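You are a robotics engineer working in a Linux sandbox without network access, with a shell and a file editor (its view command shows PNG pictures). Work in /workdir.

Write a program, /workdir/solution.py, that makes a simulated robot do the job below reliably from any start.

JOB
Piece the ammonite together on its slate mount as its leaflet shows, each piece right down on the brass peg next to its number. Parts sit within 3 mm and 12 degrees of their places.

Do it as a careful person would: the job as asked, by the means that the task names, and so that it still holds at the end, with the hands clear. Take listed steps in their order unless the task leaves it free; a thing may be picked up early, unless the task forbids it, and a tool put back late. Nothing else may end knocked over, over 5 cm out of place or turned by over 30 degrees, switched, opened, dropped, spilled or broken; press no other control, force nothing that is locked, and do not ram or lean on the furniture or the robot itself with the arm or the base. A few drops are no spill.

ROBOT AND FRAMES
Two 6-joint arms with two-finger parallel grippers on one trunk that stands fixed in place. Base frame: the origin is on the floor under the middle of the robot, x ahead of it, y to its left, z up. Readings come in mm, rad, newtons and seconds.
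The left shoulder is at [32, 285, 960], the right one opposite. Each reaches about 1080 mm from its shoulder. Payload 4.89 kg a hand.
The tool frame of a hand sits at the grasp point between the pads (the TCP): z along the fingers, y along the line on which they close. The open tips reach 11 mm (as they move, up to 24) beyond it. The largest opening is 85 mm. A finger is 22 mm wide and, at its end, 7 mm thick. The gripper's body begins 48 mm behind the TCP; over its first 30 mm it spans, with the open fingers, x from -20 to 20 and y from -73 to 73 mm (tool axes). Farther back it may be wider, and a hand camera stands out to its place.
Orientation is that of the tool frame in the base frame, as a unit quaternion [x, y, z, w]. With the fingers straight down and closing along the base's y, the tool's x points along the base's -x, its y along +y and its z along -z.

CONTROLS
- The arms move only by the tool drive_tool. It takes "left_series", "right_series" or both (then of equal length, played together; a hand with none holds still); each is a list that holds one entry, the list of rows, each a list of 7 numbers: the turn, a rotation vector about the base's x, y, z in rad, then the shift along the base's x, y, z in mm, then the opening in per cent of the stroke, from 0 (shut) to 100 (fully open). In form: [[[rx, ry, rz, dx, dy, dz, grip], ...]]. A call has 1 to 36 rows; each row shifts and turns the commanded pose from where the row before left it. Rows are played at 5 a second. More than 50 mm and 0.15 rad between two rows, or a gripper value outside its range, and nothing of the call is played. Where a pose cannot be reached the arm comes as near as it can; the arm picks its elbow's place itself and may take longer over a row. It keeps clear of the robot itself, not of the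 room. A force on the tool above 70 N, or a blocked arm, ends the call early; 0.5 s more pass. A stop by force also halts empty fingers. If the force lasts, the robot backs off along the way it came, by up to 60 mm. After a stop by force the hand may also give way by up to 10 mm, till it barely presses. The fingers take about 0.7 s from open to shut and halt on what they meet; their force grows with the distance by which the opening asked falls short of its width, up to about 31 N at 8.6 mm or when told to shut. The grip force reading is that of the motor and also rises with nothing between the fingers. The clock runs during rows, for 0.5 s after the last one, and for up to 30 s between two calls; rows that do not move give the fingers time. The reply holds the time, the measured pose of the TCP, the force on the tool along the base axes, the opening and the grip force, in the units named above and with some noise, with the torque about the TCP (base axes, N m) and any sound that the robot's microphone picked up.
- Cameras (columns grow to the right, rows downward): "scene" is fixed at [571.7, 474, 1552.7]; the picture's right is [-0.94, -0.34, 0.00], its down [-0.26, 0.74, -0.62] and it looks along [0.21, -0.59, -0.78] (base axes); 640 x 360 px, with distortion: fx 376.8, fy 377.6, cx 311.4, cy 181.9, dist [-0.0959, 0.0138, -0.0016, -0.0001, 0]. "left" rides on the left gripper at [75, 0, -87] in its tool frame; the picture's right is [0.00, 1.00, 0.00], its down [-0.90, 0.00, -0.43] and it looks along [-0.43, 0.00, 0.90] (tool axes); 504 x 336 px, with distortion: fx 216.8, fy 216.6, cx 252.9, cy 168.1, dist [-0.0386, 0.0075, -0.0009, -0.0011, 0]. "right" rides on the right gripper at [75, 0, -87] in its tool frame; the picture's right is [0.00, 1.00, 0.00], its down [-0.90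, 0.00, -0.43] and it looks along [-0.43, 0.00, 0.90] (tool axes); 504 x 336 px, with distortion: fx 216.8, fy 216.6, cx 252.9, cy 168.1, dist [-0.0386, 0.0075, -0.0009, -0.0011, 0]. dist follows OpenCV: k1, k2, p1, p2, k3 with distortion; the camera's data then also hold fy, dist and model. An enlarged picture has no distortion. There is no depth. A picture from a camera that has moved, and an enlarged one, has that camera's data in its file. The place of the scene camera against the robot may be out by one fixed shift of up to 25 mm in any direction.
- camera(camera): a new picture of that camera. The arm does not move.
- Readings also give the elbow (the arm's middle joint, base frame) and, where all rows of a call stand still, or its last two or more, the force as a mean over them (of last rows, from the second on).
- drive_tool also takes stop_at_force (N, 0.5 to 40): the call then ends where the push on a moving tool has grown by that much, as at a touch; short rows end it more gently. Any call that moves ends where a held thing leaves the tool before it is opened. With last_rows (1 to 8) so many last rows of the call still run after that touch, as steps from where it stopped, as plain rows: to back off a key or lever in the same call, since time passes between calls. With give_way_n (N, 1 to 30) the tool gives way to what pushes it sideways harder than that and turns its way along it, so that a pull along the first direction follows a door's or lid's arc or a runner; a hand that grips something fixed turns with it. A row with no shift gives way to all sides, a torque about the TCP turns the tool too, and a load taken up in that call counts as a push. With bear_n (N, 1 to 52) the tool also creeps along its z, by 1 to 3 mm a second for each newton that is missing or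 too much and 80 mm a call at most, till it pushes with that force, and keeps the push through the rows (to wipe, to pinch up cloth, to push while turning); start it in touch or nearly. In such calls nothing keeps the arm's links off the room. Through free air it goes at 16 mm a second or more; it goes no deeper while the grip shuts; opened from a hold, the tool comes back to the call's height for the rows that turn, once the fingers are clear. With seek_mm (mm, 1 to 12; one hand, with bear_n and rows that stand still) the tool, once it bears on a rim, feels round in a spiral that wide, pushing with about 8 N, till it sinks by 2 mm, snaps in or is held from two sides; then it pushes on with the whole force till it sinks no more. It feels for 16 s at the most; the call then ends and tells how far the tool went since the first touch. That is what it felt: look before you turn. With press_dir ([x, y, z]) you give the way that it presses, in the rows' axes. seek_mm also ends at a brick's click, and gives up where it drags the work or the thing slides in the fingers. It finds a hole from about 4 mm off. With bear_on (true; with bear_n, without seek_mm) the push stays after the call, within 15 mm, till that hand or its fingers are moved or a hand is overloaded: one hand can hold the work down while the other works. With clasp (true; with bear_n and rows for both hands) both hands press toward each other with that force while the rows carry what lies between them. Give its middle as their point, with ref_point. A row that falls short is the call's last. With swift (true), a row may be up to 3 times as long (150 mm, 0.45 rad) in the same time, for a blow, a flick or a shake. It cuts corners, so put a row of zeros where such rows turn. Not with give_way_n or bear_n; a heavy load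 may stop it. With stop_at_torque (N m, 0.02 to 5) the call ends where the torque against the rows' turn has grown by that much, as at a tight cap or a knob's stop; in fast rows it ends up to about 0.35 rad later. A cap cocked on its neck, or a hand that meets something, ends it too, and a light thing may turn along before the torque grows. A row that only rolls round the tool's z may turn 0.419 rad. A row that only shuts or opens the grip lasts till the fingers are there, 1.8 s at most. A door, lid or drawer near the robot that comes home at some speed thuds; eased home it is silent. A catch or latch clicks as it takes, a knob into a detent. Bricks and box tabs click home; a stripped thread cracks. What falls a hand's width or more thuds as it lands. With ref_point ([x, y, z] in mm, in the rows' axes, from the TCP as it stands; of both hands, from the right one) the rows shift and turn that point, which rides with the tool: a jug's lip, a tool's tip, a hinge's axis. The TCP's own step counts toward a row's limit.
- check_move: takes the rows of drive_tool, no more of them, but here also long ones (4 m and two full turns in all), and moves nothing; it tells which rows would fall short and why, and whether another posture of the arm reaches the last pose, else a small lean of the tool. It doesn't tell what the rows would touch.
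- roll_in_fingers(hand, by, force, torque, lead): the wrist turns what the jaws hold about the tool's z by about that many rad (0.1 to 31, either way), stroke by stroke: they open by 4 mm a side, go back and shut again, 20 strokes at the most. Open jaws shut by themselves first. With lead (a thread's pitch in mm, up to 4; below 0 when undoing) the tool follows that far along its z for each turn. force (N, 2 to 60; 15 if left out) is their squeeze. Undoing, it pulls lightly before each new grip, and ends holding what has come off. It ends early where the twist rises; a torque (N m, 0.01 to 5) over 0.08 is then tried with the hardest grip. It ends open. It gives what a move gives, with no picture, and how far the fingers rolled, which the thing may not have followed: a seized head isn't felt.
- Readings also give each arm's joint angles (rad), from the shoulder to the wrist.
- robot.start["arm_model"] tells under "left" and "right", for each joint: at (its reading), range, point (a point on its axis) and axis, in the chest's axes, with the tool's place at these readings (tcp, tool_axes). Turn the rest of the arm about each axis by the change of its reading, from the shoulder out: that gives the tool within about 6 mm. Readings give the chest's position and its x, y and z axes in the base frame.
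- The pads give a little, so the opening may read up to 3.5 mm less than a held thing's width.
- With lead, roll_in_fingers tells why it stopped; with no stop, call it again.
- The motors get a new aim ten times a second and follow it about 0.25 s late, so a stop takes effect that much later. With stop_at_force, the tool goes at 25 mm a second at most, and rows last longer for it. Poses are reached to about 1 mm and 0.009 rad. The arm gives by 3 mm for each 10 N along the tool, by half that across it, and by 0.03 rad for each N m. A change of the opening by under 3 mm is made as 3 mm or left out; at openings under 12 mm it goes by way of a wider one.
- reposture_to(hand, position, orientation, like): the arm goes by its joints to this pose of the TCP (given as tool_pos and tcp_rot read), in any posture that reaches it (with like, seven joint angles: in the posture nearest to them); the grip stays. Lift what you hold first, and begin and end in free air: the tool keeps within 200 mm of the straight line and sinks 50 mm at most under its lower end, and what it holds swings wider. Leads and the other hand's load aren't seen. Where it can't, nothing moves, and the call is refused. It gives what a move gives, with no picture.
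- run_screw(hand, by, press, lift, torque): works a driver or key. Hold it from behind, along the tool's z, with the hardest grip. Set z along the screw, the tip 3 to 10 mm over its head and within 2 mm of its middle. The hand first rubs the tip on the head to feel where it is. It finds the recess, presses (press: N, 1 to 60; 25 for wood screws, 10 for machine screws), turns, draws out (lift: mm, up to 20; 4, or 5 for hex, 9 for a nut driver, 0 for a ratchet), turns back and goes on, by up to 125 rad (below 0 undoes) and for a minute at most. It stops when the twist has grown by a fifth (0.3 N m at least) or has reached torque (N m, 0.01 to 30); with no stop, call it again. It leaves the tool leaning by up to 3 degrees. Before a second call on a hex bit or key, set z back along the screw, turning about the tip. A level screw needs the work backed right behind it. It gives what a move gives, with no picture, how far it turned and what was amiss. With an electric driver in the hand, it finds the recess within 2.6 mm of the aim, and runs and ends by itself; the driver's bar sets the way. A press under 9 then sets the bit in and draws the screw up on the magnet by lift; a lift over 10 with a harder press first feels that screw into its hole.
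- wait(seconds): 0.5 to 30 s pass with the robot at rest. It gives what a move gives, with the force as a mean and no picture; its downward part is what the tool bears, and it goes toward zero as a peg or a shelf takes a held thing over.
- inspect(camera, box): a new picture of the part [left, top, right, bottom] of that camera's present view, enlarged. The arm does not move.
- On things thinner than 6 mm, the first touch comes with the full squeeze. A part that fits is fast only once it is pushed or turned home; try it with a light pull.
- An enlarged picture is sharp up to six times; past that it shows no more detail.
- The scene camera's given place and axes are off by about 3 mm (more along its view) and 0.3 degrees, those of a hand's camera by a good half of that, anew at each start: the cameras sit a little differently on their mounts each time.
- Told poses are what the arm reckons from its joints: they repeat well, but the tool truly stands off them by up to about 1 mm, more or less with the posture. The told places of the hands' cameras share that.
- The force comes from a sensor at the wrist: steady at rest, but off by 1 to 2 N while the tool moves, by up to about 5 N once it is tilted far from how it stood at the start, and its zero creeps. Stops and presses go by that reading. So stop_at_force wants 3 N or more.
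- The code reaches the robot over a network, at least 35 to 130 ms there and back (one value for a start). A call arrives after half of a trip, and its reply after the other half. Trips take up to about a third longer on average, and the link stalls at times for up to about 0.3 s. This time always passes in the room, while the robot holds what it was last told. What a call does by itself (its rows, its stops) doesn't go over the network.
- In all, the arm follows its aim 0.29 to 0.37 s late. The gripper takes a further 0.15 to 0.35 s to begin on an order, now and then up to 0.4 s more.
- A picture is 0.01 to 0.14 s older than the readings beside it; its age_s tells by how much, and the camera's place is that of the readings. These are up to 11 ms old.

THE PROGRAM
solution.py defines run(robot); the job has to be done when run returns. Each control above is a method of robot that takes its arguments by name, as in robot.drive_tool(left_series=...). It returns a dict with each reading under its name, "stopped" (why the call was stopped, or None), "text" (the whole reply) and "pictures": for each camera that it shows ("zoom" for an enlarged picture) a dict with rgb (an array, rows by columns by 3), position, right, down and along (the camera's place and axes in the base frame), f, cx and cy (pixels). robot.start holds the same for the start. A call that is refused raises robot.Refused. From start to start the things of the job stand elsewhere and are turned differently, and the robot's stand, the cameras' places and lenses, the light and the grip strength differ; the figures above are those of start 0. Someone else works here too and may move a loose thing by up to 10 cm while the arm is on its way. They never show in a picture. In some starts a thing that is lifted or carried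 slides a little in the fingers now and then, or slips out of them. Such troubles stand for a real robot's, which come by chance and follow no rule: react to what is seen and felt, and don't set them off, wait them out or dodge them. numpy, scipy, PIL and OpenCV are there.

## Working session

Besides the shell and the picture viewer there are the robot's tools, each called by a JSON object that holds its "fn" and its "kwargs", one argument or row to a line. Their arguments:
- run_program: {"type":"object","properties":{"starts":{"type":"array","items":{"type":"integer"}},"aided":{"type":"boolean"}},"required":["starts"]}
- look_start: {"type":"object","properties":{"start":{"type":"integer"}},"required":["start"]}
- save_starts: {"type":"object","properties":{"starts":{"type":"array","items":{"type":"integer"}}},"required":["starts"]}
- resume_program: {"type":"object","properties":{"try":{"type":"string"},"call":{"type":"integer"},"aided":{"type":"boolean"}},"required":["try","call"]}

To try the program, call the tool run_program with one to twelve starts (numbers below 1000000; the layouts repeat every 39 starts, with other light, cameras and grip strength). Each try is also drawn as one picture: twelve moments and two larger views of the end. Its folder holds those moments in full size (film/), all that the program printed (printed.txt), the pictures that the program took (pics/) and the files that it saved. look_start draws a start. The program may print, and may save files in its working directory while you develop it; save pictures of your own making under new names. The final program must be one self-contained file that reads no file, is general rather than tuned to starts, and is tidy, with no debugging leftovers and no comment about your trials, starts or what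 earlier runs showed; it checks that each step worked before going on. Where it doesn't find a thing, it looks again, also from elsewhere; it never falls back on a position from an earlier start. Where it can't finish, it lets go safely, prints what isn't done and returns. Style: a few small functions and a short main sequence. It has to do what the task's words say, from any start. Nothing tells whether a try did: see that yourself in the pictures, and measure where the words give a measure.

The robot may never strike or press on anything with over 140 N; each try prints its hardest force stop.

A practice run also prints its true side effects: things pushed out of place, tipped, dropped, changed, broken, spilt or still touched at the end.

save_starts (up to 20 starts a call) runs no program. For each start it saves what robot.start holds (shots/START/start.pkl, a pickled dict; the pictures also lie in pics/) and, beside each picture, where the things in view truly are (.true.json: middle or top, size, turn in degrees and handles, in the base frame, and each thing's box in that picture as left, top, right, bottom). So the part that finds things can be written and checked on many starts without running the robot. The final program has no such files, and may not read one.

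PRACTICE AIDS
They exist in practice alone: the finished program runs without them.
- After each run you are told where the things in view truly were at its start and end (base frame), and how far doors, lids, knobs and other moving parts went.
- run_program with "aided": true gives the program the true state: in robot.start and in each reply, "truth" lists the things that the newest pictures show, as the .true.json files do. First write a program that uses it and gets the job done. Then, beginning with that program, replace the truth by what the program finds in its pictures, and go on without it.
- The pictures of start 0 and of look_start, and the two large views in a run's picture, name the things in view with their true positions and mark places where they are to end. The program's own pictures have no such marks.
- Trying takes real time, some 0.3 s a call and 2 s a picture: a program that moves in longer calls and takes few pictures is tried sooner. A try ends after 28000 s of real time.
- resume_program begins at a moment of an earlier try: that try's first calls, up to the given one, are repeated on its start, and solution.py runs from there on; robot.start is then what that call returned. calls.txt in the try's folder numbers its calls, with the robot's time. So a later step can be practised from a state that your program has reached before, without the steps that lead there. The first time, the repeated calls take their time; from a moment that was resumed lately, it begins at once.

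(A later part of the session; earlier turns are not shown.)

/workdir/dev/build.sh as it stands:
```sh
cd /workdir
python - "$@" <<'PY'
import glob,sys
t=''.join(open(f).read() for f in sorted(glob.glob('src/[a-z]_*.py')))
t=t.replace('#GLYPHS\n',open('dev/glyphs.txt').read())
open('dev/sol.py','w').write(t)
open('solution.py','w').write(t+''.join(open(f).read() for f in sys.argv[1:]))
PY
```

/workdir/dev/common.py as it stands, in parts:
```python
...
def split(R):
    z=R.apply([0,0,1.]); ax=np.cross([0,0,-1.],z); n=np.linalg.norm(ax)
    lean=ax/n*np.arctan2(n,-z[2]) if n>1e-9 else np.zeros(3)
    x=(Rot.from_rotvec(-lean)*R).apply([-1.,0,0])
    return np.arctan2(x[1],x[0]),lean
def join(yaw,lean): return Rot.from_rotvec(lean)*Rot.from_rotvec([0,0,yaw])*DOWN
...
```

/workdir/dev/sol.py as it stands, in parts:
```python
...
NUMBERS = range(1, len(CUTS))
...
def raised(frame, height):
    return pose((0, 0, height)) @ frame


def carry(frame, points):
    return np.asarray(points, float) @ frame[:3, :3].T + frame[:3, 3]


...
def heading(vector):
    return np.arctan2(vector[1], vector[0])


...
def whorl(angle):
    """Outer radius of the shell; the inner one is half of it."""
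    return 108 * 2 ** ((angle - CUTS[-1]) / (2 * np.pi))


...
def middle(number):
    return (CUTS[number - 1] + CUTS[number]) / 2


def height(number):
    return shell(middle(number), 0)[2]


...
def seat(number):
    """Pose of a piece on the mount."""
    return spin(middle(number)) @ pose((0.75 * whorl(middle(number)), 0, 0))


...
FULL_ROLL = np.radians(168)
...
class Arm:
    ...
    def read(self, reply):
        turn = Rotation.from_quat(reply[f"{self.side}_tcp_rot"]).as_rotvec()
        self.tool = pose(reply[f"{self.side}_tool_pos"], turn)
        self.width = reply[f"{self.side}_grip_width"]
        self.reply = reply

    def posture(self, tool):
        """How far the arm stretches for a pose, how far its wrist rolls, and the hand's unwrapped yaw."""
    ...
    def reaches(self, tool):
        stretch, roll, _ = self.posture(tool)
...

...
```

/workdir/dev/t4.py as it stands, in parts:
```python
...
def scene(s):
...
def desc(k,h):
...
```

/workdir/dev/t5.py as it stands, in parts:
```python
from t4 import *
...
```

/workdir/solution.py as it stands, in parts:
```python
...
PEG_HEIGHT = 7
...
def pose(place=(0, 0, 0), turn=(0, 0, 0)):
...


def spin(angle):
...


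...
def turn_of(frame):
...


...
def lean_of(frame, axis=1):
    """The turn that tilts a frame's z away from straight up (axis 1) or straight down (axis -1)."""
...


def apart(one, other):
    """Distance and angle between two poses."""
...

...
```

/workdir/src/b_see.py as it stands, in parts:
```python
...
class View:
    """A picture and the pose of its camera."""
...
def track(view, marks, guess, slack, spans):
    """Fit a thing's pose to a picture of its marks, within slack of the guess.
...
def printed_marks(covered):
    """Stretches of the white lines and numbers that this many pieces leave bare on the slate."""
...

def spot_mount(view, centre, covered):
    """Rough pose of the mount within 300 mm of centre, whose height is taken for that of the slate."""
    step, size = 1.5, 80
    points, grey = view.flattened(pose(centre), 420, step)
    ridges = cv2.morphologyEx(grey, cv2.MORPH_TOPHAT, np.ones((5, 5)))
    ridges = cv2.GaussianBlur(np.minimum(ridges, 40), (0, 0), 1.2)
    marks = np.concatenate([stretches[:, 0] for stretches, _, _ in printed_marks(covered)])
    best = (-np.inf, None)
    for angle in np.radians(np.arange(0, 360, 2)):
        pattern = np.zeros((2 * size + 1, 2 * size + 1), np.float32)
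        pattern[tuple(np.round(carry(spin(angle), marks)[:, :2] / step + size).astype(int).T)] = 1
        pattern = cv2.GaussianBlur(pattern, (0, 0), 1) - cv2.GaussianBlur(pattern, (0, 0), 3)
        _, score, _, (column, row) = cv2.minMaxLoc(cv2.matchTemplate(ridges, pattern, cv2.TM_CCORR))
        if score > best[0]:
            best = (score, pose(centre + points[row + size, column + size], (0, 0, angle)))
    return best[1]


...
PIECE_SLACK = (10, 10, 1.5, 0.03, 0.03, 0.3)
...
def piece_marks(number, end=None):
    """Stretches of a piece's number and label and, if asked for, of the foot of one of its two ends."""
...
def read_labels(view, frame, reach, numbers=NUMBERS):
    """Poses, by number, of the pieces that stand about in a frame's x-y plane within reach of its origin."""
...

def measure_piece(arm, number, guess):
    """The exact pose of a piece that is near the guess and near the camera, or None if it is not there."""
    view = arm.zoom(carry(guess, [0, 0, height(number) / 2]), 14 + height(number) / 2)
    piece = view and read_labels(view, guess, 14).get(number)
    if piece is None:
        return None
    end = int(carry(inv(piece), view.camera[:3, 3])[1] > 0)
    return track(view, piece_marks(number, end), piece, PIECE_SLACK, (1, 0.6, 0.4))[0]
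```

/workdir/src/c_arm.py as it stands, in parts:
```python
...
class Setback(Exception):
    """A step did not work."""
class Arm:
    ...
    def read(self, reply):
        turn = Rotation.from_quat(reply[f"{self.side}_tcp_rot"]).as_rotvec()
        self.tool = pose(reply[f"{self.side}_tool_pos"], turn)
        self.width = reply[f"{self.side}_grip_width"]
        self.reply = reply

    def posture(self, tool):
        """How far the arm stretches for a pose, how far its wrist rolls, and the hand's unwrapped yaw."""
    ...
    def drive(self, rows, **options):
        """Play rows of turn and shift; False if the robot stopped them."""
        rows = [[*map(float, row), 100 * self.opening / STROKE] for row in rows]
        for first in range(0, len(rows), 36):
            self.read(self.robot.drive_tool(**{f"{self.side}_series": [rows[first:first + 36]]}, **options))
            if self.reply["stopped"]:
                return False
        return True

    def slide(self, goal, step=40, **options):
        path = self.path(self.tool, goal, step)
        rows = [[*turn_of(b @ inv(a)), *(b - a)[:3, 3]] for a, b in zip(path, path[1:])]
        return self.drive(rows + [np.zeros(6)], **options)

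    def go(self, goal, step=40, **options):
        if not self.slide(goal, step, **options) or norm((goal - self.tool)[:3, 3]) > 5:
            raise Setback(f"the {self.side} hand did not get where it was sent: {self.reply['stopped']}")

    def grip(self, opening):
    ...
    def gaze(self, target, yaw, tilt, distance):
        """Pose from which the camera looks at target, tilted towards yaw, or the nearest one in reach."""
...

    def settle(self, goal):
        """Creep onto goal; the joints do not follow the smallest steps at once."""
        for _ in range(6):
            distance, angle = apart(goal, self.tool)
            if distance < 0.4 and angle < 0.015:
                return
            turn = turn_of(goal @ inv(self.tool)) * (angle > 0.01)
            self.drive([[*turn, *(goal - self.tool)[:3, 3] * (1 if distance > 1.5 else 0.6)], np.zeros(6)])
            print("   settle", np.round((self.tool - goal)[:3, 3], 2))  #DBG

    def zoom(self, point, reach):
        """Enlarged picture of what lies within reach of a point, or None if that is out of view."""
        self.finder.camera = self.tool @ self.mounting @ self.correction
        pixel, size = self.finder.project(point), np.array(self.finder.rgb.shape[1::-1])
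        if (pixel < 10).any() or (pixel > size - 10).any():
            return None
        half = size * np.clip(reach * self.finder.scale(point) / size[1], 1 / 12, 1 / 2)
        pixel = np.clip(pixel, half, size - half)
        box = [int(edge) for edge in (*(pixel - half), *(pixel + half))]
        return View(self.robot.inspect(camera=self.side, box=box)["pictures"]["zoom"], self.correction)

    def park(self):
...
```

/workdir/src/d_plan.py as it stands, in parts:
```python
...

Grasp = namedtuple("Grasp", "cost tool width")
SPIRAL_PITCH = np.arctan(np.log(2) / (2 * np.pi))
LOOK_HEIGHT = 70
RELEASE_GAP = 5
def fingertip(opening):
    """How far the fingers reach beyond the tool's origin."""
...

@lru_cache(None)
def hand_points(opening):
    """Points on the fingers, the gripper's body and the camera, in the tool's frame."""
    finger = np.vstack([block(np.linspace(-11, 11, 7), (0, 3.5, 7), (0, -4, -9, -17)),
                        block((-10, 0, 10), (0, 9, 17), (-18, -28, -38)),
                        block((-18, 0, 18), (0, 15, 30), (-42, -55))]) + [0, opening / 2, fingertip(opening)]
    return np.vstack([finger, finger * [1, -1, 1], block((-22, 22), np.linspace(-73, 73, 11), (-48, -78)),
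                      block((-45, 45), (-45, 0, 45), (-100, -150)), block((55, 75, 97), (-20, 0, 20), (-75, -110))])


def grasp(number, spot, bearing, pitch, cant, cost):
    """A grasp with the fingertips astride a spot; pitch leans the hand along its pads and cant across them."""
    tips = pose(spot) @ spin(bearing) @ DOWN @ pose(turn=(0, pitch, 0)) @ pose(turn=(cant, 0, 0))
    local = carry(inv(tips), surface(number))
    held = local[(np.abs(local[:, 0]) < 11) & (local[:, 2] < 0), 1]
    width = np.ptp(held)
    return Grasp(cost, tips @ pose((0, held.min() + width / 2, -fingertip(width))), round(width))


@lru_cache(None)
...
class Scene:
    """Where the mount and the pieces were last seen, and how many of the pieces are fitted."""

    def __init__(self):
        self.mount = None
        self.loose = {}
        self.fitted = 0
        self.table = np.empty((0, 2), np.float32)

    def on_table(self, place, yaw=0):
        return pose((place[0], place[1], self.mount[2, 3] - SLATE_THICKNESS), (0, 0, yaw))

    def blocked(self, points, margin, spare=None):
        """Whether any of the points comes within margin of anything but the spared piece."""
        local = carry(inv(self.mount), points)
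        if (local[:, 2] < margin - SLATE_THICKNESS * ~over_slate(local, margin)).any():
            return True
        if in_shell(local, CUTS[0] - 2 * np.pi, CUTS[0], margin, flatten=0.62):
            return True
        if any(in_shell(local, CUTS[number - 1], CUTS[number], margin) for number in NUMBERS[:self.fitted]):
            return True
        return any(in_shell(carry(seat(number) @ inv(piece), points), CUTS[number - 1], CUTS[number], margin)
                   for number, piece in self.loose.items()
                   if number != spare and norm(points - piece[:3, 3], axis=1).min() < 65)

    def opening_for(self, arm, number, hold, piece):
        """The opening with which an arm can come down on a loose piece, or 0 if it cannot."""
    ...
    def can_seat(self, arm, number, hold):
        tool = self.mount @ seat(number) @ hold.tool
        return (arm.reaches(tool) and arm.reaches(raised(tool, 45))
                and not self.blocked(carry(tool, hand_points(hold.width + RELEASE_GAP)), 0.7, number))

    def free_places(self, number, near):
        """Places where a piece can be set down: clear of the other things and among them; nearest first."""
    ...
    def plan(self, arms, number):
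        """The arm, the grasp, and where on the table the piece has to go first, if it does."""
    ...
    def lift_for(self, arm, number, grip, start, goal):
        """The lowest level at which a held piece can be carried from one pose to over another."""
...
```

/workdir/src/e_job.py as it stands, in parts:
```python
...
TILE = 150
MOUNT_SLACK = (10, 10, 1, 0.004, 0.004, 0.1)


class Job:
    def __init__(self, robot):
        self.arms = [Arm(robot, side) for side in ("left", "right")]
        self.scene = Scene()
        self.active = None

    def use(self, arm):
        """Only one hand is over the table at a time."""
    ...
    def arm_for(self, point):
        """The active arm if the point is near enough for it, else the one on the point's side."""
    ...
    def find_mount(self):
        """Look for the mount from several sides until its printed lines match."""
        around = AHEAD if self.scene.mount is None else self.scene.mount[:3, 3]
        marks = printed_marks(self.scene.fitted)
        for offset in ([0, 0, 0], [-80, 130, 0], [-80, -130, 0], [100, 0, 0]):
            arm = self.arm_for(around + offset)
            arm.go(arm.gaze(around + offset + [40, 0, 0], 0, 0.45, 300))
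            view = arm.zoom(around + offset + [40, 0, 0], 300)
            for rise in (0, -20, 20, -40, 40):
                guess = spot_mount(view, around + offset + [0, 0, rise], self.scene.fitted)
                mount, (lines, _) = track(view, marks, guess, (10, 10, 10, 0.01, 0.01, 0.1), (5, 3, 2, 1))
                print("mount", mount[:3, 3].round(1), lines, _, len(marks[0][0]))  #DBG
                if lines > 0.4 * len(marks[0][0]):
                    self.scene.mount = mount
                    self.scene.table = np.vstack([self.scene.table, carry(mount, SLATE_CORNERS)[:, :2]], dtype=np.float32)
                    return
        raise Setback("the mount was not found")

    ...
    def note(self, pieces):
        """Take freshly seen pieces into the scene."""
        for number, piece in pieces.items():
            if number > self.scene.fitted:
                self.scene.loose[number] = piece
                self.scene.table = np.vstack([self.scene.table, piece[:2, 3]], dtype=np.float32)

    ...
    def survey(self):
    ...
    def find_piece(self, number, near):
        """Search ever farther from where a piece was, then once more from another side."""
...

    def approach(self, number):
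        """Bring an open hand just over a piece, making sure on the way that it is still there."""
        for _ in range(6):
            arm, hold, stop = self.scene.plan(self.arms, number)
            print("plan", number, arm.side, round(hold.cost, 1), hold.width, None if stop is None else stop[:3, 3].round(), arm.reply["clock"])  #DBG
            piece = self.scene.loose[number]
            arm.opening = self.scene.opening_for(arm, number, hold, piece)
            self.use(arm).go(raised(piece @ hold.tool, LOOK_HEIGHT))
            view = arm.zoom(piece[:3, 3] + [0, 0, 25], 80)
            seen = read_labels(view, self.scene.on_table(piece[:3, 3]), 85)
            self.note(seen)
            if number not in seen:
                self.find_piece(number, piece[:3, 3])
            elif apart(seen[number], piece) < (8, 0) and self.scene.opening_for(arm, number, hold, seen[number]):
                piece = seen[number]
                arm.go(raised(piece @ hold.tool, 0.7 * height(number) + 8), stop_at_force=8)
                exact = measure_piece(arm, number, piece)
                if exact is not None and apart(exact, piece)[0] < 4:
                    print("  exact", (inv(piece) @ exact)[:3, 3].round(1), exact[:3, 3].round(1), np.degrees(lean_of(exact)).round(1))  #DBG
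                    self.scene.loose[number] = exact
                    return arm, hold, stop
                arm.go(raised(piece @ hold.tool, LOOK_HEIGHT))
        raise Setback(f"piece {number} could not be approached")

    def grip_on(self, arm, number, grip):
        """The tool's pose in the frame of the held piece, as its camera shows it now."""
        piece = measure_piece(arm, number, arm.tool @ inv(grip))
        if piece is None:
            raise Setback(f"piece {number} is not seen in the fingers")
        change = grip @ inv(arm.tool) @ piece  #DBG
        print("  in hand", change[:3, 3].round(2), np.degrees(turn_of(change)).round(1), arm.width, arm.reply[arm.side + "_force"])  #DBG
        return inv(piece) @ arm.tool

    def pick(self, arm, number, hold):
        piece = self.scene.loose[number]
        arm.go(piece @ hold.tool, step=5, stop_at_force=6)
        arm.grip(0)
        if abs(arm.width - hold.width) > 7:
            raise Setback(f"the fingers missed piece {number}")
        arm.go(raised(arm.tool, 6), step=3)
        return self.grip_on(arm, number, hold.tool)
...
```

```bash
cd /workdir && python - <<'EOF'
import re
p='src/d_plan.py'; t=open(p).read()
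t=t.replace('Grasp = namedtuple("Grasp", "cost tool width")','Grasp = namedtuple("Grasp", "cost tool width early", defaults=[0])')
old=t[t.index('@lru_cache(None)\ndef wall_grasps'):t.index('@lru_cache(None)\ndef table_grasps')]
new='''@lru_cache(None)
def wall_grasps(number):
    """Grasps by the inner and the outer wall, which leave a piece's two ends free; best first.

    The fingers slip off the upper half of a piece. Where the inner whorl is in the way of a lower grasp,
    the piece is let go early: on its peg, but this many mm short of the slate.
    """
    found = []
    for side, pitch, cant, share in product((-1, 1), range(-15, 46, 5), range(-12, 13, 4), np.arange(0.4, 0.65, 0.03)):
        leans = np.radians([pitch, cant])
        level = share + np.abs(np.sin(leans)) @ [-5, whorl(middle(number)) / 8] / height(number)
        cost = abs(pitch) / 10 + max(0, -pitch) / 10 + abs(cant) / 4 + max(0, level - 0.4) * 8 + max(0, level - 0.5) * 25
        if level < 0.57:
            hold = grasp(number, (0, 0, share * height(number)), side * np.pi / 2 - SPIRAL_PITCH, *leans, cost)
            found += [hold._replace(cost=cost + early ** 2 / 10, early=early) for early in (0, 2, 3, 4)]
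    return sorted(found, key=lambda hold: hold.cost)


'''
t=t.replace(old,new)
t=t.replace('''        tool = self.mount @ seat(number) @ hold.tool
        return (arm.reaches(tool) and arm.reaches(raised(tool, 45))
                and not self.blocked(carry(tool, hand_points(hold.width + RELEASE_GAP)), 0.7, number))''','''        tool = raised(self.mount @ seat(number), hold.early) @ hold.tool
        return (arm.reaches(tool) and arm.reaches(raised(tool, 40))
                and not self.blocked(carry(tool, hand_points(hold.width + RELEASE_GAP)), 0.2, number))''')
open(p,'w').write(t)
EOF
bash dev/build.sh; cat > dev/t7.py <<'EOF'
from t4 import *
def desc2(k,h): return desc(k,h)[:-1]+' e%d)'%h.early
for s in range(29):
    S=scene(s); out=[]; t=time.time(); S.loose={}
    for k in NUMBERS:
        S.fitted=k-1
        pl=next((h for h in wall_grasps(k) for a in arms if S.can_seat(a,k,h)),None)
        if pl is None: out.append(f'{k}:NONE')
        elif s==25 or pl.cost>2.8: out.append(f'{k}:{desc2(k,pl)}')
    print(s,' '.join(out),'%.0fs'%(time.time()-t),flush=True)
EOF
cd dev && python t7.py
```

```text
0 9:3.1(p5 c0 l0.52 e4) 2s
1  1s
2  1s
3 7:3.3(p-0 c8 l0.45 e2) 1s
4  1s
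5 7:5.5(p45 c0 l0.61 e2) 9:3.1(p5 c0 l0.52 e4) 1s
6  1s
7  1s
8  1s
9 9:4.1(p10 c0 l0.55 e4) 1s
10 9:3.1(p5 c0 l0.52 e4) 1s
11  1s
12  1s
13 9:3.1(p5 c0 l0.52 e4) 1s
14  1s
15  1s
16 7:3.0(p25 c0 l0.49 e2) 9:4.4(p10 c8 l0.50 e2) 1s
17 7:3.6(p30 c0 l0.52 e2) 9:3.1(p5 c0 l0.52 e4) 1s
18  1s
19  1s
20  1s
21  1s
22  1s
23  1s
24  1s
25 1:0.2(p-0 c0 l0.43 e0) 2:0.2(p-0 c0 l0.43 e0) 3:0.2(p-0 c0 l0.43 e0) 4:0.2(p-0 c0 l0.43 e0) 5:0.2(p-0 c0 l0.43 e0) 6:0.0(p-0 c0 l0.40 e0) 7:0.0(p-0 c0 l0.40 e0) 8:0.0(p-0 c0 l0.40 e0) 9:2.3(p-0 c0 l0.49 e4) 10:2.3(p-0 c0 l0.49 e4) 11:2.3(p-0 c0 l0.49 e4) 12:2.3(p-0 c0 l0.49 e4) 13:2.1(p-0 c-4 l0.46 e2) 14:1.9(p-0 c0 l0.52 e2) 1s
26  1s
27  1s
28  1s
```

```bash
cd /workdir/dev && cat > t8.py <<'EOF'
from t4 import *
for s,k in((5,7),(17,7),(16,7),(16,9),(9,9)):
    S=scene(s); S.loose={}; S.fitted=k-1
    p=S.mount@seat(k); print(s,k,p[:3,3].round(),np.degrees(heading(p[:3,0])).round())
    for a in arms:
        for side in(-1,1):
            print(a.side,side)
            for cant in (-16,-12,-8,-4,0,4,8,12,16):
                row=[]
                for pitch in range(-15,46,5):
                    h=grasp(k,(0,0,.5*height(k)),side*np.pi/2-SPIRAL_PITCH,*np.radians([pitch,cant]),0)
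                    t=raised(p,40)@h.tool; st,roll,_=a.posture(t)
                    b=S.blocked(carry(raised(p,3)@h.tool,hand_points(h.width+5)),.2)
                    row.append('%4.0f%s%s'%(st,'r' if abs(roll)>FULL_ROLL else ' ','b' if b else ' '))
                if s==5: print('%4d'%cant,''.join(row))
EOF
python t8.py | head -60
```

```text
5 7 [954.  71. 758.] -7.0
left -1
 -16  776 b 778 b 780 b 783 b 786 b 790 b 794 b 798 b 803 b 807 b 812 b 816 b 821 b
 -12  793 b 795 b 798 b 801   804   808 b 812 b 816 b 820 b 824 b 829 b 834 b 838 b
  -8  811 b 813   816   819   822   826   829 b 833 b 838 b 843 b 847 b 852 b 857 b
  -4  830   832   835   838   841   844   848   852   857   861 b 866 b 870 b 875 b
   0  849   851   854   857   860   863   867   871   876   880   884   889 b 894 b
   4  869   871   873   876   879   883   887   891   895   899   904   909   914 b
   8  889   891   893   896   899   902   906   910   914   919   923   929   934  
  12  909   911   913   915   918   922   926   929   934   938   943   949   955  
  16  929   931   933   935   939   942   945   949   953   958   963   969   975 b
left 1
 -16  945   942   939   935   933   931   929   928   927   927   928   930   932  
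 -12  926   922   918   915   913   911   909   908   907   907   907   908   910  
  -8  906   902   899   896   893   891   889   887   886   886   886   887   889  
  -4  887   883   879   876   873   871   869   867   866   865   866   866   867 b
   0  867   863   860   857   854   851   849   847   846   845   845 b 845 b 846 b
   4  848   844   841   838   835   832   830   828   827 b 826 b 825 b 825 b 826 b
   8  829 b 826   822   819   816   813   811 b 809 b 808 b 807 b 806 b 806 b 807 b
  12  812 b 808 b 804   801   798 b 795 b 793 b 791 b 790 b 789 b 788 b 788 b 788 b
  16  794 b 790 b 786 b 783 b 780 b 778 b 776 b 774 b 772 b 771 b 771 b 771 b 771 b
right -1
 -16  911 b 895 b 879 b 864 b 848 b 834 b 820 b 807 b 795 b 784 b 774 b 766 b 761 b
 -12  925 b 908 b 892 b 876   861   846 b 832 b 818 b 805 b 794 b 784 b 776 b 769 b
  -8  939 b 922   905   890   874   858   844 b 830 b 817 b 805 b 795 b 786 b 779 b
  -4  953   936   920   903   887   872   857   843   830   817 b 806 b 797 b 789 b
   0  967   951   934   917   901   886   871   856   843   830   819   809 b 801 b
   4  982   965   948   932   916   900   885   871   857   844   832   822   813 b
   8  996   980   963   947   931   915   900   885   871   859   847   836   827  
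  12 1011   994   978   961   946   931   916   901   887   874   862   852   842  
  16 1025  1009   993   977   962   946   931   917   903   891   879   868   858 b
right 1
 -16  931   946   962   977   993  1009  1025  1041  1058  1074  1090  1106  1122  
 -12  916   931   946   961   978   994  1011  1027  1044  1060  1077  1093  1109  
  -8  900   915   931   947   963   980   996  1013  1030  1047  1063  1080  1096  
  -4  885   900   916   932   948   965   982   999  1015  1032  1049  1066  1082 b
   0  871   886   901   917   934   951   967   984  1001  1018  1034 b1051 b1068 b
   4  857   872   887   903   920   936   953   970   986 b1003 b1020 b1036 b1053 b
   8  844 b 858   874   890   905   922   939 b 955 b 972 b 988 b1005 b1021 b1037 b
  12  832 b 846 b 861   876   892 b 908 b 925 b 941 b 957 b 973 b 989 b1005 b1021 b
  16  820 b 834 b 848 b 864 b 879 b 895 b 911 b 927 b 942 b 958 b 974 b 990 b1005 b
17 7 [942.  29. 758.] -7.0
left -1
left 1
right -1
right 1
16 7 [939. -27. 758.] -3.0
left -1
left 1
right -1
right 1
16 9 [909.  30. 758.] 70.0
left -1
left 1
right -1
right 1
9 9 [915.  23. 758.] 63.0
left -1
left 1
right -1
```

```bash
cd /workdir && python - <<'EOF'
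p='src/b_see.py'; t=open(p).read()
old=t[t.index('def measure_piece'):]
new='''def measure_piece(arm, number, guess, by_end=True):
    """The exact pose of a piece that is near the guess and near the camera, or None if it is not there."""
    view = arm.zoom(carry(guess, [0, 0, height(number) / 2]), 14 + height(number) / 2)
    piece = view and read_labels(view, guess, 14).get(number)
    if piece is None or not by_end:
        return piece
    end = int(carry(inv(piece), view.camera[:3, 3])[1] > 0)
    return track(view, piece_marks(number, end), piece, PIECE_SLACK, (1, 0.6, 0.4))[0]
'''
t=t.replace(old,new); open(p,'w').write(t)

p='src/c_arm.py'; t=open(p).read()
t=t.replace('''        self.reply = reply

''','''        self.holding = reply[f"{self.side}_grasp_force"] > 8 and self.width > max(10, self.opening + 1)
        self.stopped = reply.get("stopped")
        self.reply = reply  #DBG

''')
t=t.replace('''            if self.reply["stopped"]:
                return False''','''            if self.stopped:
                return False''')
t=t.replace("{self.reply['stopped']}","{self.stopped}")
t=t.replace('''        return View(self.robot.inspect(camera=self.side, box=box)["pictures"]["zoom"], self.correction)
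''','''        view = View(self.robot.inspect(camera=self.side, box=box)["pictures"]["zoom"], self.correction)
        self.tool = view.told @ inv(self.mounting)
        return view
''')
t=t.replace("return self.drive(rows + [np.zeros(6)], **options)","return self.drive(rows + [np.zeros(6)] * 2, **options)")
old=t[t.index('    def settle'):t.index('    def zoom')]
new='''    def settle(self, goal):
        """Creep onto goal; the joints do not follow the smallest steps at once."""
        for _ in range(5):
            way, turn = (goal - self.tool)[:3, 3], turn_of(goal @ inv(self.tool))
            if norm(way * [1, 1, 0.4]) < 0.45 and norm(turn) < 0.015:
                return
            self.drive([[*turn * (norm(turn) > 0.01), *way * (1 if norm(way) > 1.5 else 0.6)], np.zeros(6)])

'''
t=t.replace(old,new); open(p,'w').write(t)

p='src/d_plan.py'; t=open(p).read()
t=t.replace("self.fitted = 0","self.fitted = set()").replace("for number in NUMBERS[:self.fitted])","for number in self.fitted)")
t=t.replace("and how many of the pieces are fitted","and which of the pieces are fitted")
t=t.replace('''    def on_table(self, place, yaw=0):''','''    def marks(self):
        return printed_marks(max(self.fitted, default=0))

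    def on_table(self, place, yaw=0):''')
open(p,'w').write(t)

p='src/b_see.py'; t=open(p).read()
t=t.replace("def spot_mount(view, centre, covered):","def spot_mount(view, centre, marks):")
t=t.replace("    marks = np.concatenate([stretches[:, 0] for stretches, _, _ in printed_marks(covered)])","    spots = np.concatenate([stretches[:, 0] for stretches, _, _ in marks])")
t=t.replace("carry(spin(angle), marks)","carry(spin(angle), spots)")
open(p,'w').write(t)

p='src/e_job.py'; t=open(p).read()
t=t.replace("marks = printed_marks(self.scene.fitted)","marks = self.scene.marks()").replace("[0, 0, rise], self.scene.fitted)","[0, 0, rise], marks)")
t=t.replace("if number > self.scene.fitted:","if number not in self.scene.fitted:")
t=t[:t.index('    def approach')]+'''    def approach(self, number):
        """Bring an open hand just over a piece, making sure on the way that it is still there."""
        for _ in range(6):
            arm, hold, stop = self.scene.plan(self.arms, number)
            print("plan", number, arm.side, describe(number, hold), None if stop is None else stop[:3, 3].round(), self.active.reply["clock"])  #DBG
            piece = self.scene.loose[number]
            arm.opening = self.scene.opening_for(arm, number, hold, piece)
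            self.use(arm).go(raised(piece @ hold.tool, LOOK_HEIGHT))
            view = arm.zoom(piece[:3, 3] + [0, 0, 25], 80)
            seen = read_labels(view, self.scene.on_table(piece[:3, 3]), 85)
            self.note(seen)
            if number not in seen:
                print("  GONE", number)  #DBG
                self.find_piece(number, piece[:3, 3])
            elif apart(seen[number], piece)[0] < 8 and self.scene.opening_for(arm, number, hold, seen[number]):
                piece = seen[number]
                arm.go(raised(piece @ hold.tool, 0.7 * height(number) + 8), stop_at_force=8)
                exact = measure_piece(arm, number, piece)
                if exact is not None and apart(exact, piece)[0] < 4:
                    print("  exact", (inv(piece) @ exact)[:3, 3].round(1), exact[:3, 3].round(1), np.degrees(lean_of(exact)).round(1))  #DBG
                    self.scene.loose[number] = exact
                    return arm, hold, stop
                arm.go(raised(piece @ hold.tool, LOOK_HEIGHT))
            print("  MOVED", number)  #DBG
        raise Setback(f"piece {number} could not be approached")

    def check_grip(self, arm, number):
        """Measure the tool's pose in the frame of the held piece anew."""
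        piece = measure_piece(arm, number, arm.tool @ inv(self.grip)) if arm.holding else None
        if piece is None:
            raise Setback(f"piece {number} is not seen in the fingers")
        change = self.grip @ inv(arm.tool) @ piece  #DBG
        print("  in hand", change[:3, 3].round(2), np.degrees(turn_of(change)).round(1), arm.width, arm.reply[arm.side + "_force"])  #DBG
        self.grip = inv(piece) @ arm.tool

    def pick(self, arm, number, hold):
        arm.go(self.scene.loose[number] @ hold.tool, step=5, stop_at_force=6)
        arm.grip(hold.width - SQUEEZE)
        self.grip = hold.tool
        if not arm.holding or arm.width > hold.width + 5:
            raise Setback(f"the fingers missed piece {number}")
        arm.go(raised(arm.tool, 6), step=3)
        self.check_grip(arm, number)

    def bring(self, arm, number, goal):
        """Carry the held piece, as low as the things on the way allow, to over goal."""
        start = arm.tool @ inv(self.grip)
        level = self.scene.lift_for(arm, number, self.grip, start, goal)
        print("  carry at", round(level - 740))  #DBG
        arm.go(raised(arm.tool, level - start[2, 3]), step=20)
        arm.go(raised(goal, level - goal[2, 3]) @ self.grip, step=30)
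        self.check_grip(arm, number)

    def release(self, arm, gap):
        arm.grip(arm.width + gap)
        arm.go(raised(arm.tool, 20), step=8)

    def set_down(self, arm, number, place):
        self.bring(arm, number, place)
        arm.go(raised(place, 6) @ self.grip, step=5, stop_at_force=6)
        arm.slide(raised(place, -4) @ self.grip, step=2, stop_at_force=4)
        self.scene.loose[number] = arm.tool @ inv(self.grip)
        self.release(arm, 12)
        arm.go(raised(arm.tool, LOOK_HEIGHT - 20))

    def check_mount(self, arm, point, reach):
        """Measure the mount anew round a point."""
        view = arm.zoom(point, reach)
        mount, found = track(view, self.scene.marks(), self.scene.mount, MOUNT_SLACK, (3, 2, 1, 0.6))
        print("  mount", np.array(found), (carry(mount @ inv(self.scene.mount), point) - point).round(2))  #DBG
        if sum(found) < 30:
            raise Setback("the mount is not where it was")
        self.scene.mount = mount

    def is_seated(self, arm, number):
        place = self.scene.mount @ seat(number)
        piece = measure_piece(arm, number, place, by_end=False)
        print("  RESULT", number, *(["none"] if piece is None else ((inv(place) @ piece)[:3, 3].round(2), np.degrees(turn_of(inv(place) @ piece)).round(1))))  #DBG
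        return piece is not None and np.less(apart(piece, place), SEATED).all()

    def insert(self, arm, number, early):
        """Put the held piece on its peg and let go of it this many mm short of the slate."""
        aside = pose((1, 2, 0))
        self.bring(arm, number, self.scene.mount @ seat(number) @ aside)
        self.check_mount(arm, (self.scene.mount @ seat(number))[:3, 3], 70)
        place = self.scene.mount @ seat(number)
        arm.go(raised(place @ aside, PEG_HEIGHT + 4) @ self.grip, step=5, stop_at_force=6)
        self.check_grip(arm, number)
        arm.settle(raised(place, PEG_HEIGHT + 1.5) @ self.grip)
        arm.slide(raised(place, early - 1.5) @ self.grip, step=2, stop_at_force=6)
        print("  down", (inv(place) @ arm.tool @ inv(self.grip))[:3, 3].round(2), arm.reply[arm.side + "_force"], str(arm.stopped)[:70])  #DBG
        if (arm.tool @ inv(self.grip) - place)[2, 3] > early + 0.5 and arm.stopped or (arm.tool @ inv(self.grip) - place)[2, 3] > early + 1.5:
            arm.drive(np.zeros((3, 6)), bear_n=12, seek_mm=3, press_dir=[0, 0, -1])
            print("  SEEK", (inv(place) @ arm.tool @ inv(self.grip))[:3, 3].round(2), arm.reply["text"].split("chest axes")[-1][60:400].replace("\\n", " "))  #DBG
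        self.check_grip(arm, number)
        print("  let go at", (inv(place) @ arm.tool @ inv(self.grip))[:3, 3].round(2))  #DBG
        self.scene.loose[number] = arm.tool @ inv(self.grip)
        self.release(arm, RELEASE_GAP + 1)
        if not self.is_seated(arm, number):
            raise Setback(f"piece {number} is not down on its peg")
        del self.scene.loose[number]
        self.scene.fitted.add(number)
        arm.go(raised(arm.tool, LOOK_HEIGHT - 30))

    def let_go(self):
        """Open the fingers a little and raise the hand clear."""
        arm = self.active
        arm.grip(arm.width + RELEASE_GAP + 1)
        arm.slide(raised(arm.tool, LOOK_HEIGHT), step=15)

    def recover(self, number):
        """Put down what is still held, and find out where things are now."""
        arm = self.active
        piece = arm.tool @ inv(self.grip)
        if arm.holding:
            places = (place @ spin(heading(piece[:3, 0])) for place in self.scene.free_places(number, piece))
            self.set_down(arm, number, next(place for place in places if arm.reaches(raised(place, 40) @ self.grip)))
        else:
            self.let_go()
            self.take_stock()
            if number not in self.scene.fitted:
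                self.find_piece(number, piece[:3, 3])

    def take_stock(self):
        """Look over the whole mount and see which pieces sit on their pegs."""
        centre = self.scene.mount[:3, 3]
        arm = self.arm_for(centre)
        arm.go(arm.gaze(centre, 0, 0.5, 210))
        self.check_mount(arm, centre, 125)
        self.scene.fitted = {number for number in NUMBERS[:len(self.scene.fitted) + 1] if self.is_seated(arm, number)}

    def fit(self, number):
        for _ in range(6):
            try:
                arm, hold, stop = self.approach(number)
                self.pick(arm, number, hold)
                if stop is None:
                    self.insert(arm, number, hold.early)
                else:
                    self.set_down(arm, number, stop)
            except Setback as setback:
                print("SETBACK", setback)
                self.recover(number)
            if number in self.scene.fitted:
                return
        raise Setback(f"piece {number} could not be fitted")


def describe(number, hold):  #DBG
    tip = carry(hold.tool, [0, 0, fingertip(hold.width)])  #DBG
    angles = np.degrees([np.arctan2(hold.tool[2, 0], -hold.tool[2, 2]), np.arcsin(hold.tool[2, 1]), heading(hold.tool[:3, 1])])  #DBG
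    return "%.1f(p%.0f c%.0f y%.0f l%.2f e%d w%d)" % (hold.cost, *angles, tip[2] / height(number), hold.early, hold.width)  #DBG


def run(robot):
    job = Job(robot)
    try:
        job.survey()
        for number in NUMBERS:
            job.fit(number)
        job.take_stock()
    except Setback as setback:
        print(setback)
        job.let_go()
    job.active.park()
    print("FITTED", len(job.scene.fitted), job.active.reply["clock"])
'''
t=t.replace("MOUNT_SLACK = (10, 10, 1, 0.004, 0.004, 0.1)\n","MOUNT_SLACK = (10, 10, 1, 0.004, 0.004, 0.1)\nSQUEEZE = 7\nSEATED = (2.5, np.radians(8))\n")
t=t.replace("        self.active = None\n","        self.active = None\n        self.grip = np.eye(4)\n")
open(p,'w').write(t)
EOF
sed -i 's/S.fitted=k-1/S.fitted=set(range(1,k))/' dev/t4.py dev/t5.py dev/t7.py dev/t8.py; bash dev/build.sh; python -c "import ast;ast.parse(open('solution.py').read())"; cd dev; timeout 500 python t5.py
```

```text
0 2:3.0(p15 c0 l0.29) w30 204mm 0s | 4:4.0(p25 c0 l0.34) w33 344mm 1s | 13:3.0(p15 c0 l0.25) w57 62mm 1s
1 4:1.5(p15 c0 l0.26) w26 105mm 0s | 7:0.0(p-0 c0 l0.25) w34 193mm 1s | 9:0.0(p-0 c0 l0.25) w38 69mm 1s | 13:3.0(p30 c0 l0.25) w49 104mm 1s
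2 9:0.0(p-0 c0 l0.25) w38 100mm 1s
3 2:2.0(p-0 c8 l0.32) w22 122mm 0s | 7:3.5(p20 c0 l0.25) w47 248mm 1s | 9:0.0(p-0 c0 l0.25) w38 89mm 1s | 13:4.8(p20 c0 l0.25) w56 94mm 1s
4 7:4.0(p40 c0 l0.37) w34 296mm 0s | 9:0.0(p-0 c0 l0.25) w38 104mm 1s
5 1:0.0(p-0 c0 l0.25) w21 41mm 0s | 3:0.0(p-0 c0 l0.25) w25 76mm 0s | 4:1.5(p15 c0 l0.26) w26 61mm 0s | 6:0.0(p-0 c0 l0.25) w30 20mm 1s | 7:0.0(p-0 c0 l0.25) w34 8mm 1s | 9:0.0(p-0 c0 l0.25) w38 113mm 2s | 13:2.0(p20 c0 l0.25) w50 69mm 1s
6 7:0.0(p-0 c0 l0.25) w34 203mm 1s
7 4:4.2(p30 c0 l0.37) w27 119mm 0s | 6:1.5(p15 c0 l0.25) w30 75mm 0s | 9:FAIL 3s
8 7:3.0(p15 c0 l0.25) w47 331mm 1s | 9:0.0(p-0 c0 l0.25) w38 171mm 2s
9 4:2.0(p20 c0 l0.30) w26 304mm 0s | 5:0.0(p-0 c0 l0.25) w29 101mm 0s | 9:0.0(p-0 c0 l0.25) w38 261mm 2s | 13:1.5(p15 c0 l0.25) w50 61mm 1s
10 4:2.0(p20 c0 l0.30) w26 87mm 0s | 7:6.2(p50 c0 l0.42) w36 82mm 1s | 9:0.0(p-0 c0 l0.25) w38 366mm 2s | 13:5.5(p40 c0 l0.27) w57 138mm 1s
11 7:5.2(p40 c0 l0.37) w36 303mm 1s
12 4:2.2(p10 c0 l0.25) w28 53mm 0s
13 9:0.0(p-0 c0 l0.25) w38 121mm 2s
14 13:2.0(p20 c0 l0.25) w49 54mm 1s
15 4:3.0(p-0 c12 l0.37) w27 93mm 0s | 13:1.5(p5 c-4 l0.25) w50 33mm 1s
16 4:5.2(p40 c0 l0.44) w27 321mm 0s | 5:0.0(p-0 c0 l0.25) w29 180mm 0s | 7:1.0(p10 c0 l0.25) w34 80mm 1s | 9:0.0(p-0 c0 l0.25) w38 236mm 2s
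17 1:0.0(p-0 c0 l0.25) w21 139mm 0s | 4:2.0(p20 c0 l0.30) w26 54mm 0s | 7:2.2(p10 c0 l0.25) w36 5mm 1s | 9:0.0(p-0 c0 l0.25) w38 48mm 1s
18 4:2.5(p25 c0 l0.34) w26 239mm 0s
19 9:0.0(p-0 c0 l0.25) w38 126mm 1s
20 
21 9:0.0(p-0 c0 l0.25) w38 152mm 2s
22 
23 1:FAIL 1s | 4:2.5(p15 c4 l0.33) w26 75mm 0s | 6:4.8(p35 c0 l0.37) w32 270mm 0s | 7:FAIL 3s | 13:5.2(p25 c0 l0.25) w56 102mm 1s
24 4:3.0(p-0 c-12 l0.36) w26 202mm 0s | 7:3.5(p5 c12 l0.38) w34 331mm 1s | 9:0.0(p-0 c0 l0.25) w38 191mm 1s
25 
26 
27 4:3.0(p-0 c-12 l0.36) w26 149mm 0s | 6:1.5(p15 c0 l0.25) w30 190mm 0s
28 7:3.5(p20 c0 l0.25) w47 187mm 0s
```

{"fn": "run_program", "kwargs": {
  "starts": [25,5]
}}

```text
start 25: the program ran to its end; ended at 665 s after 428 calls; force stops 0; side effects: none; picture: runs/012_start25/film.png
truly, at the start (base frame, mm): slate mount middle [757.0, 5.0, 754.0], turned -86.0 degrees; ammonite piece middle [737.0, -184.0, 750.0], turned 144.0 degrees; ammonite piece middle [809.0, 297.0, 750.0], turned 178.0 degrees; ammonite piece middle [679.0, -320.0, 751.0], turned -106.0 degrees; ammonite piece middle [954.0, 165.0, 751.0], turned -162.0 degrees; ammonite piece middle [631.0, 364.0, 752.0], turned 42.0 degrees; ammonite piece middle [823.0, -207.0, 753.0], turned 149.0 degrees; ammonite piece middle [895.0, -292.0, 754.0], turned -111.0 degrees; ammonite piece middle [796.0, 207.0, 754.0], turned -133.0 degrees; ammonite piece middle [760.0, -323.0, 755.0], turned 40.0 degrees; ammonite piece middle [871.0, 223.0, 756.0], turned -9.0 degrees; ammonite piece middle [671.0, -217.0, 757.0], turned -19.0 degrees; ammonite piece middle [700.0, 286.0, 758.0], turned -135.0 degrees; ammonite piece middle [904.0, -203.0, 759.0], turned -142.0 degrees; ammonite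 piece middle [674.0, 192.0, 760.0], turned 80.0 degrees
truly, at the end (base frame, mm): slate mount middle [757.0, 5.0, 754.0], turned -86.0 degrees; ammonite piece middle [767.0, 42.0, 768.0], turned 96.0 degrees; ammonite piece middle [745.0, 33.0, 768.0], turned 143.0 degrees; ammonite piece middle [736.0, 8.0, 769.0], turned -171.0 degrees; ammonite piece middle [747.0, -17.0, 769.0], turned -126.0 degrees; ammonite piece middle [774.0, -27.0, 770.0], turned -85.0 degrees; ammonite piece middle [802.0, -18.0, 771.0], turned -45.0 degrees; ammonite piece middle [817.0, 9.0, 772.0], turned -7.0 degrees; ammonite piece middle [814.0, 41.0, 772.0], turned 31.0 degrees; ammonite piece middle [791.0, 65.0, 773.0], turned 66.0 degrees; ammonite piece middle [756.0, 73.0, 774.0], turned 102.0 degrees; ammonite piece middle [723.0, 57.0, 775.0], turned 135.0 degrees; ammonite piece middle [703.0, 26.0, 776.0], turned 169.0 degrees; ammonite piece middle [703.0, -13.0, 777.0], turned -159.0 degrees; ammonite piece middle [726.0, -49.0, 778.0], turned -126.0 degrees
740.1] [-0.2  0.3  0. ]
  in hand [ 0.88 -0.51 -0.06] [ 0.1  0.  -1.2] 44.8 [0.5, 1.3, -1.3]
  carry at 60
  in hand [ 0.    0.01 -0.06] [ 0.1 -0.  -0. ] 44.8 [0.4, 1.5, -0.2]
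  mount [ 67 130] [-0.27 -0.11  0.06]
  in hand [-0.01 -0.02 -0.02] [-0.  0.  0.] 44.8 [0.2, 0.6, -0.7]
  down [0.13 0.56 2.61] [0.4, -1.3, 0.2] None
  in hand [ 0.04  0.13 -0.07] [ 0.4 -0.1  0.1] 44.8 [0.4, -1.3, 0.2]
  let go at [-0.1  -0.49  2.46]
  RESULT 12 [-0.45  0.38  0.02] [ 0.3 -0.  -0.4]
plan 13 right 2.1(p-0 c-4 y-6 l0.46 e2 w49) None 564.6
  exact [-0.2 -0.2 -0.3] [ 902.3 -203.   741.4] [ 0.3  0.4 -0. ]
  in hand [ 0.26  0.26 -0.36] [-0.  -0.  -0.1] 48.4 [-0.3, -0.3, -2.0]
  carry at 60
  in hand [ 0.04  0.03 -0.03] [ 0.1 -0.1 -0. ] 48.4 [0.3, -0.5, -1.8]
  mount [ 71 113] [0.38 0.15 0.86]
  in hand [-0.   -0.   -0.01] [ 0. -0.  0.] 48.4 [-0.3, -0.1, -1.6]
  down [0.47 0.16 0.7 ] [0.1, -0.8, -0.5] None
  in hand [-0.2   2.03  0.79] [2.3 0.4 0.5] 48.0 [0.1, -0.8, -0.5]
  let go at [-0.14  1.5   1.69]
  RESULT 13 [-0.13  0.52  0.58] [ 0.   0.4 -0.4]
plan 14 left 1.9(p-0 c0 y-6 l0.52 e2 w52) None 603.9
  exact [-0.  -0.4 -0.2] [674.1 194.2 740.2] [ 0.5  0.3 -0. ]
  in hand [ 0.97 -0.4  -0.1 ] [-0.3 -0.  -0.5] 50.8 [0.7, 0.8, -0.9]
  carry at 67
  in hand [0.05 0.07 0.04] [ 0.1 -0.1  0. ] 50.8 [0.0, 1.1, -0.9]
  mount [33 82] [-0.12 -0.16 -0.57]
  in hand [-0.01  0.    0.  ] [ 0.  0. -0.] 50.8 [0.8, 0.6, -1.4]
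  down [0.73 0.33 5.04] [0.3, 0.4, -0.7] stopped in row 5 (left hand): the force on the tool changed by as much
  SEEK [ 1.25  1.34 -0.49] d in row 3 (left hand): it sank and bears again, or is held from two sides; the commanded pose is now the measured one
  in hand [0.35 0.81 0.12] [ 1.1 -1.4 -1.5] 50.4 [0.9, 1.3, 1.0]
  let go at [-0.02  0.87 -0.06]
  RESULT 14 [-0.1   0.94 -0.27] [ 0.6 -0.2  0.8]
  mount [  1 241] [-0.19  0.21 -0.16]
  RESULT 1 [-0.41  0.12  0.16] [-0.2  0.3 -0.1]
  RESULT 2 [ 0.04 -0.41 -0.03] [-0.3 -0.1 -0. ]
  RESULT 3 [ 0.31 -0.19 -0.32] [-0.3  0.4  0.3]
  RESULT 4 [-0.51 -0.34 -0.27] [0.2 0.3 1.5]
  RESULT 5 [-0.73 -0.58  0.17] [0.3 0.1 0.6]
  RESULT 6 [-0.66 -0.25 -0.18] [0.1 0.  0. ]
  RESULT 7 [-1.14 -0.24  0.6 ] [ 0.2 -0.1 -0.1]
  RESULT 8 [-0.9   0.71  0.52] [-0.1 -0.2  0.3]
  RESULT 9 none
  RESULT 10 [0.23 0.5  0.27] [-0.1 -0.1 -0.3]
  RESULT 11 [0.2  0.11 0.13] [-0.7  0.1 -1.3]
  RESULT 12 [-0.14  0.39  0.01] [ 0.6  0.3 -0.4]
  RESULT 13 [ 0.1 -0.8  0.2] [-0.5 -0.2 -0.4]
  RESULT 14 [-0.3  -0.24 -0.11] [-0.5 -0.   0.7]
FITTED 13 664.9

start 5: the program ran to its end; ended at 939 s after 599 calls; force stops 0; side effects: none; picture: runs/012_start5/film.png
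truly, at the start (base frame, mm): slate mount middle [890.0, 69.0, 754.0], turned -87.0 degrees; ammonite piece middle [804.0, -153.0, 750.0], turned 141.0 degrees; ammonite piece middle [894.0, 373.0, 750.0], turned -174.0 degrees; ammonite piece middle [691.0, -270.0, 751.0], turned -24.0 degrees; ammonite piece middle [1012.0, 297.0, 751.0], turned 118.0 degrees; ammonite piece middle [677.0, 413.0, 752.0], turned -91.0 degrees; ammonite piece middle [897.0, -102.0, 753.0], turned 74.0 degrees; ammonite piece middle [932.0, -225.0, 754.0], turned 27.0 degrees; ammonite piece middle [703.0, 122.0, 754.0], turned 169.0 degrees; ammonite piece middle [834.0, -248.0, 755.0], turned -113.0 degrees; ammonite piece middle [880.0, 257.0, 756.0], turned -128.0 degrees; ammonite piece middle [715.0, -5.0, 757.0], turned -118.0 degrees; ammonite piece middle [706.0, 295.0, 758.0], turned 144.0 degrees; ammonite piece middle [992.0, -127.0, 759.0], turned 140.0 degrees; ammonite piece middle [718.0, 198.0, 760.0], turned -134.0 degrees
truly, at the end (base frame, mm): slate mount middle [890.0, 69.0, 754.0], turned -87.0 degrees; ammonite piece middle [900.0, 107.0, 768.0], turned 93.0 degrees; ammonite piece middle [878.0, 97.0, 768.0], turned 143.0 degrees; ammonite piece middle [870.0, 72.0, 769.0], turned -172.0 degrees; ammonite piece middle [881.0, 47.0, 769.0], turned -127.0 degrees; ammonite piece middle [907.0, 36.0, 770.0], turned -87.0 degrees; ammonite piece middle [935.0, 46.0, 771.0], turned -46.0 degrees; ammonite piece middle [951.0, 73.0, 772.0], turned -6.0 degrees; ammonite piece middle [949.0, 105.0, 772.0], turned 31.0 degrees; ammonite piece middle [924.0, 130.0, 773.0], turned 67.0 degrees; ammonite piece middle [890.0, 136.0, 774.0], turned 102.0 degrees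; ammonite piece middle [857.0, 121.0, 775.0], turned 137.0 degrees; ammonite piece middle [835.0, 90.0, 776.0], turned 169.0 degrees; ammonite piece middle [837.0, 51.0, 777.0], turned -160.0 degrees; ammonite piece middle [858.0, 15.0, 778.0], turned -127.0 degrees
6 4.69] [0.0, -0.8, 0.6] stopped in row 6 (left hand): the force on the tool changed by as much
  SEEK [1.28 0.92 0.07] d in row 3 (left hand): it sank and bears again, or is held from two sides; the commanded pose is now the measured one
  in hand [0.2  1.38 0.7 ] [ 1.5 -0.3 -0.4] 44.8 [1.4, -1.1, 1.3]
  let go at [0.89 1.4  1.25]
  RESULT 12 [ 0.7   0.82 -0.14] [ 0.8 -0.4 -0. ]
plan 13 right 2.0(p20 c0 y174 l0.25 e0 w50) [ 925. -146.  740.] 818.2
  exact [ 0.5 -0.3 -0. ] [ 991.  -124.6  741.6] [ 1.2  0.9 -0. ]
  in hand [-0.23  0.43 -0.34] [-0.   0.5  0. ] 49.6 [0.0, -1.1, -3.0]
  carry at 19
  in hand [ 0.03 -0.01  0.04] [ 0.  -0.1 -0. ] 49.6 [0.2, -1.5, -2.6]
plan 13 right 2.1(p-0 c-4 y-6 l0.46 e2 w49) None 852.0
  exact [-0.  -0.3 -0.1] [ 924.4 -146.8  741.3] [ 0.3  0.2 -0. ]
  in hand [ 0.11  0.7  -0.35] [0.2 0.4 0.2] 48.4 [0.3, 0.2, -2.0]
  carry at 59
  in hand [ 0.04  0.01 -0.03] [ 0.1 -0.1 -0. ] 48.4 [0.2, -0.4, -1.8]
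  mount [ 70 119] [ 0.18 -0.26  1.94]
  in hand [-0.03  0.   -0.01] [ 0.  0. -0.] 48.4 [0.2, -0.4, -1.6]
  down [0.48 0.32 0.27] [0.5, -0.4, -1.4] None
  in hand [-0.01  1.04  0.64] [0.8 0.1 0.1] 48.4 [0.5, -0.4, -1.4]
  let go at [0.05 1.15 0.95]
  RESULT 13 [-0.09  0.78  0.01] [ 0.5 -0.1 -0.2]
plan 14 left 1.9(p-0 c0 y-6 l0.52 e2 w52) None 886.3
  exact [ 0.2 -1.1 -1.3] [715.9 197.9 739.3] [-0.5  0.5  0. ]
  in hand [0.48 0.37 0.05] [0.3 0.7 1.1] 50.8 [-0.3, -0.3, -2.1]
  carry at 67
  in hand [ 0.45 -0.45 -0.26] [-0.3 -0.8 -1.1] 50.8 [0.2, 0.3, -1.8]
  mount [33 81] [ 0.04  0.19 -1.51]
  in hand [ 0.01  0.02 -0.02] [ 0. -0. -0.] 50.8 [0.2, 0.0, -2.1]
  down [ 1.14 -0.01  0.85] [-0.2, -3.2, -1.5] None
  in hand [-0.18  1.79  1.08] [ 1.4  0.4 -0. ] 50.8 [-0.2, -3.2, -1.5]
  let go at [-0.31  1.04  2.36]
  RESULT 14 [0.01 0.47 0.28] [ 0.5 -0.9 -0.3]
  mount [  0 227] [-0.56 -0.16 -0.61]
  RESULT 1 [ 0.11 -0.16 -0.34] [-0.1  0.6 -2.4]
  RESULT 2 [ 0.07 -0.09 -0.33] [ 0.1 -0.2  0.7]
  RESULT 3 [-0.3  -0.34 -0.16] [ 0.  -0.  -0.4]
  RESULT 4 [-0.61 -0.01 -0.24] [ 0.1 -0.   0.5]
  RESULT 5 [-0.07 -0.65  0.05] [-0.1 -0.  -1.3]
  RESULT 6 [-0.51 -0.17 -0.39] [-0.2 -0.   0. ]
  RESULT 7 [-1.16  0.43  0.04] [-0.2  0.2  1.2]
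  RESULT 8 [-0.06  0.85 -0.04] [-0.   0.3  0.6]
  RESULT 9 none
  RESULT 10 [-0.22  1.07 -0.06] [ 0.4  0.1 -0.1]
  RESULT 11 [ 0.61 -0.18 -0.12] [-0.4 -0.1  0.3]
  RESULT 12 [0.93 0.35 0.2 ] [ 0.4 -0.2 -0. ]
  RESULT 13 [ 0.05 -0.44  0.49] [-0.3 -0.4 -0.3]
  RESULT 14 [-0.2  -0.65  0.11] [-0.5 -0.4 -0.4]
FITTED 13 938.6
```

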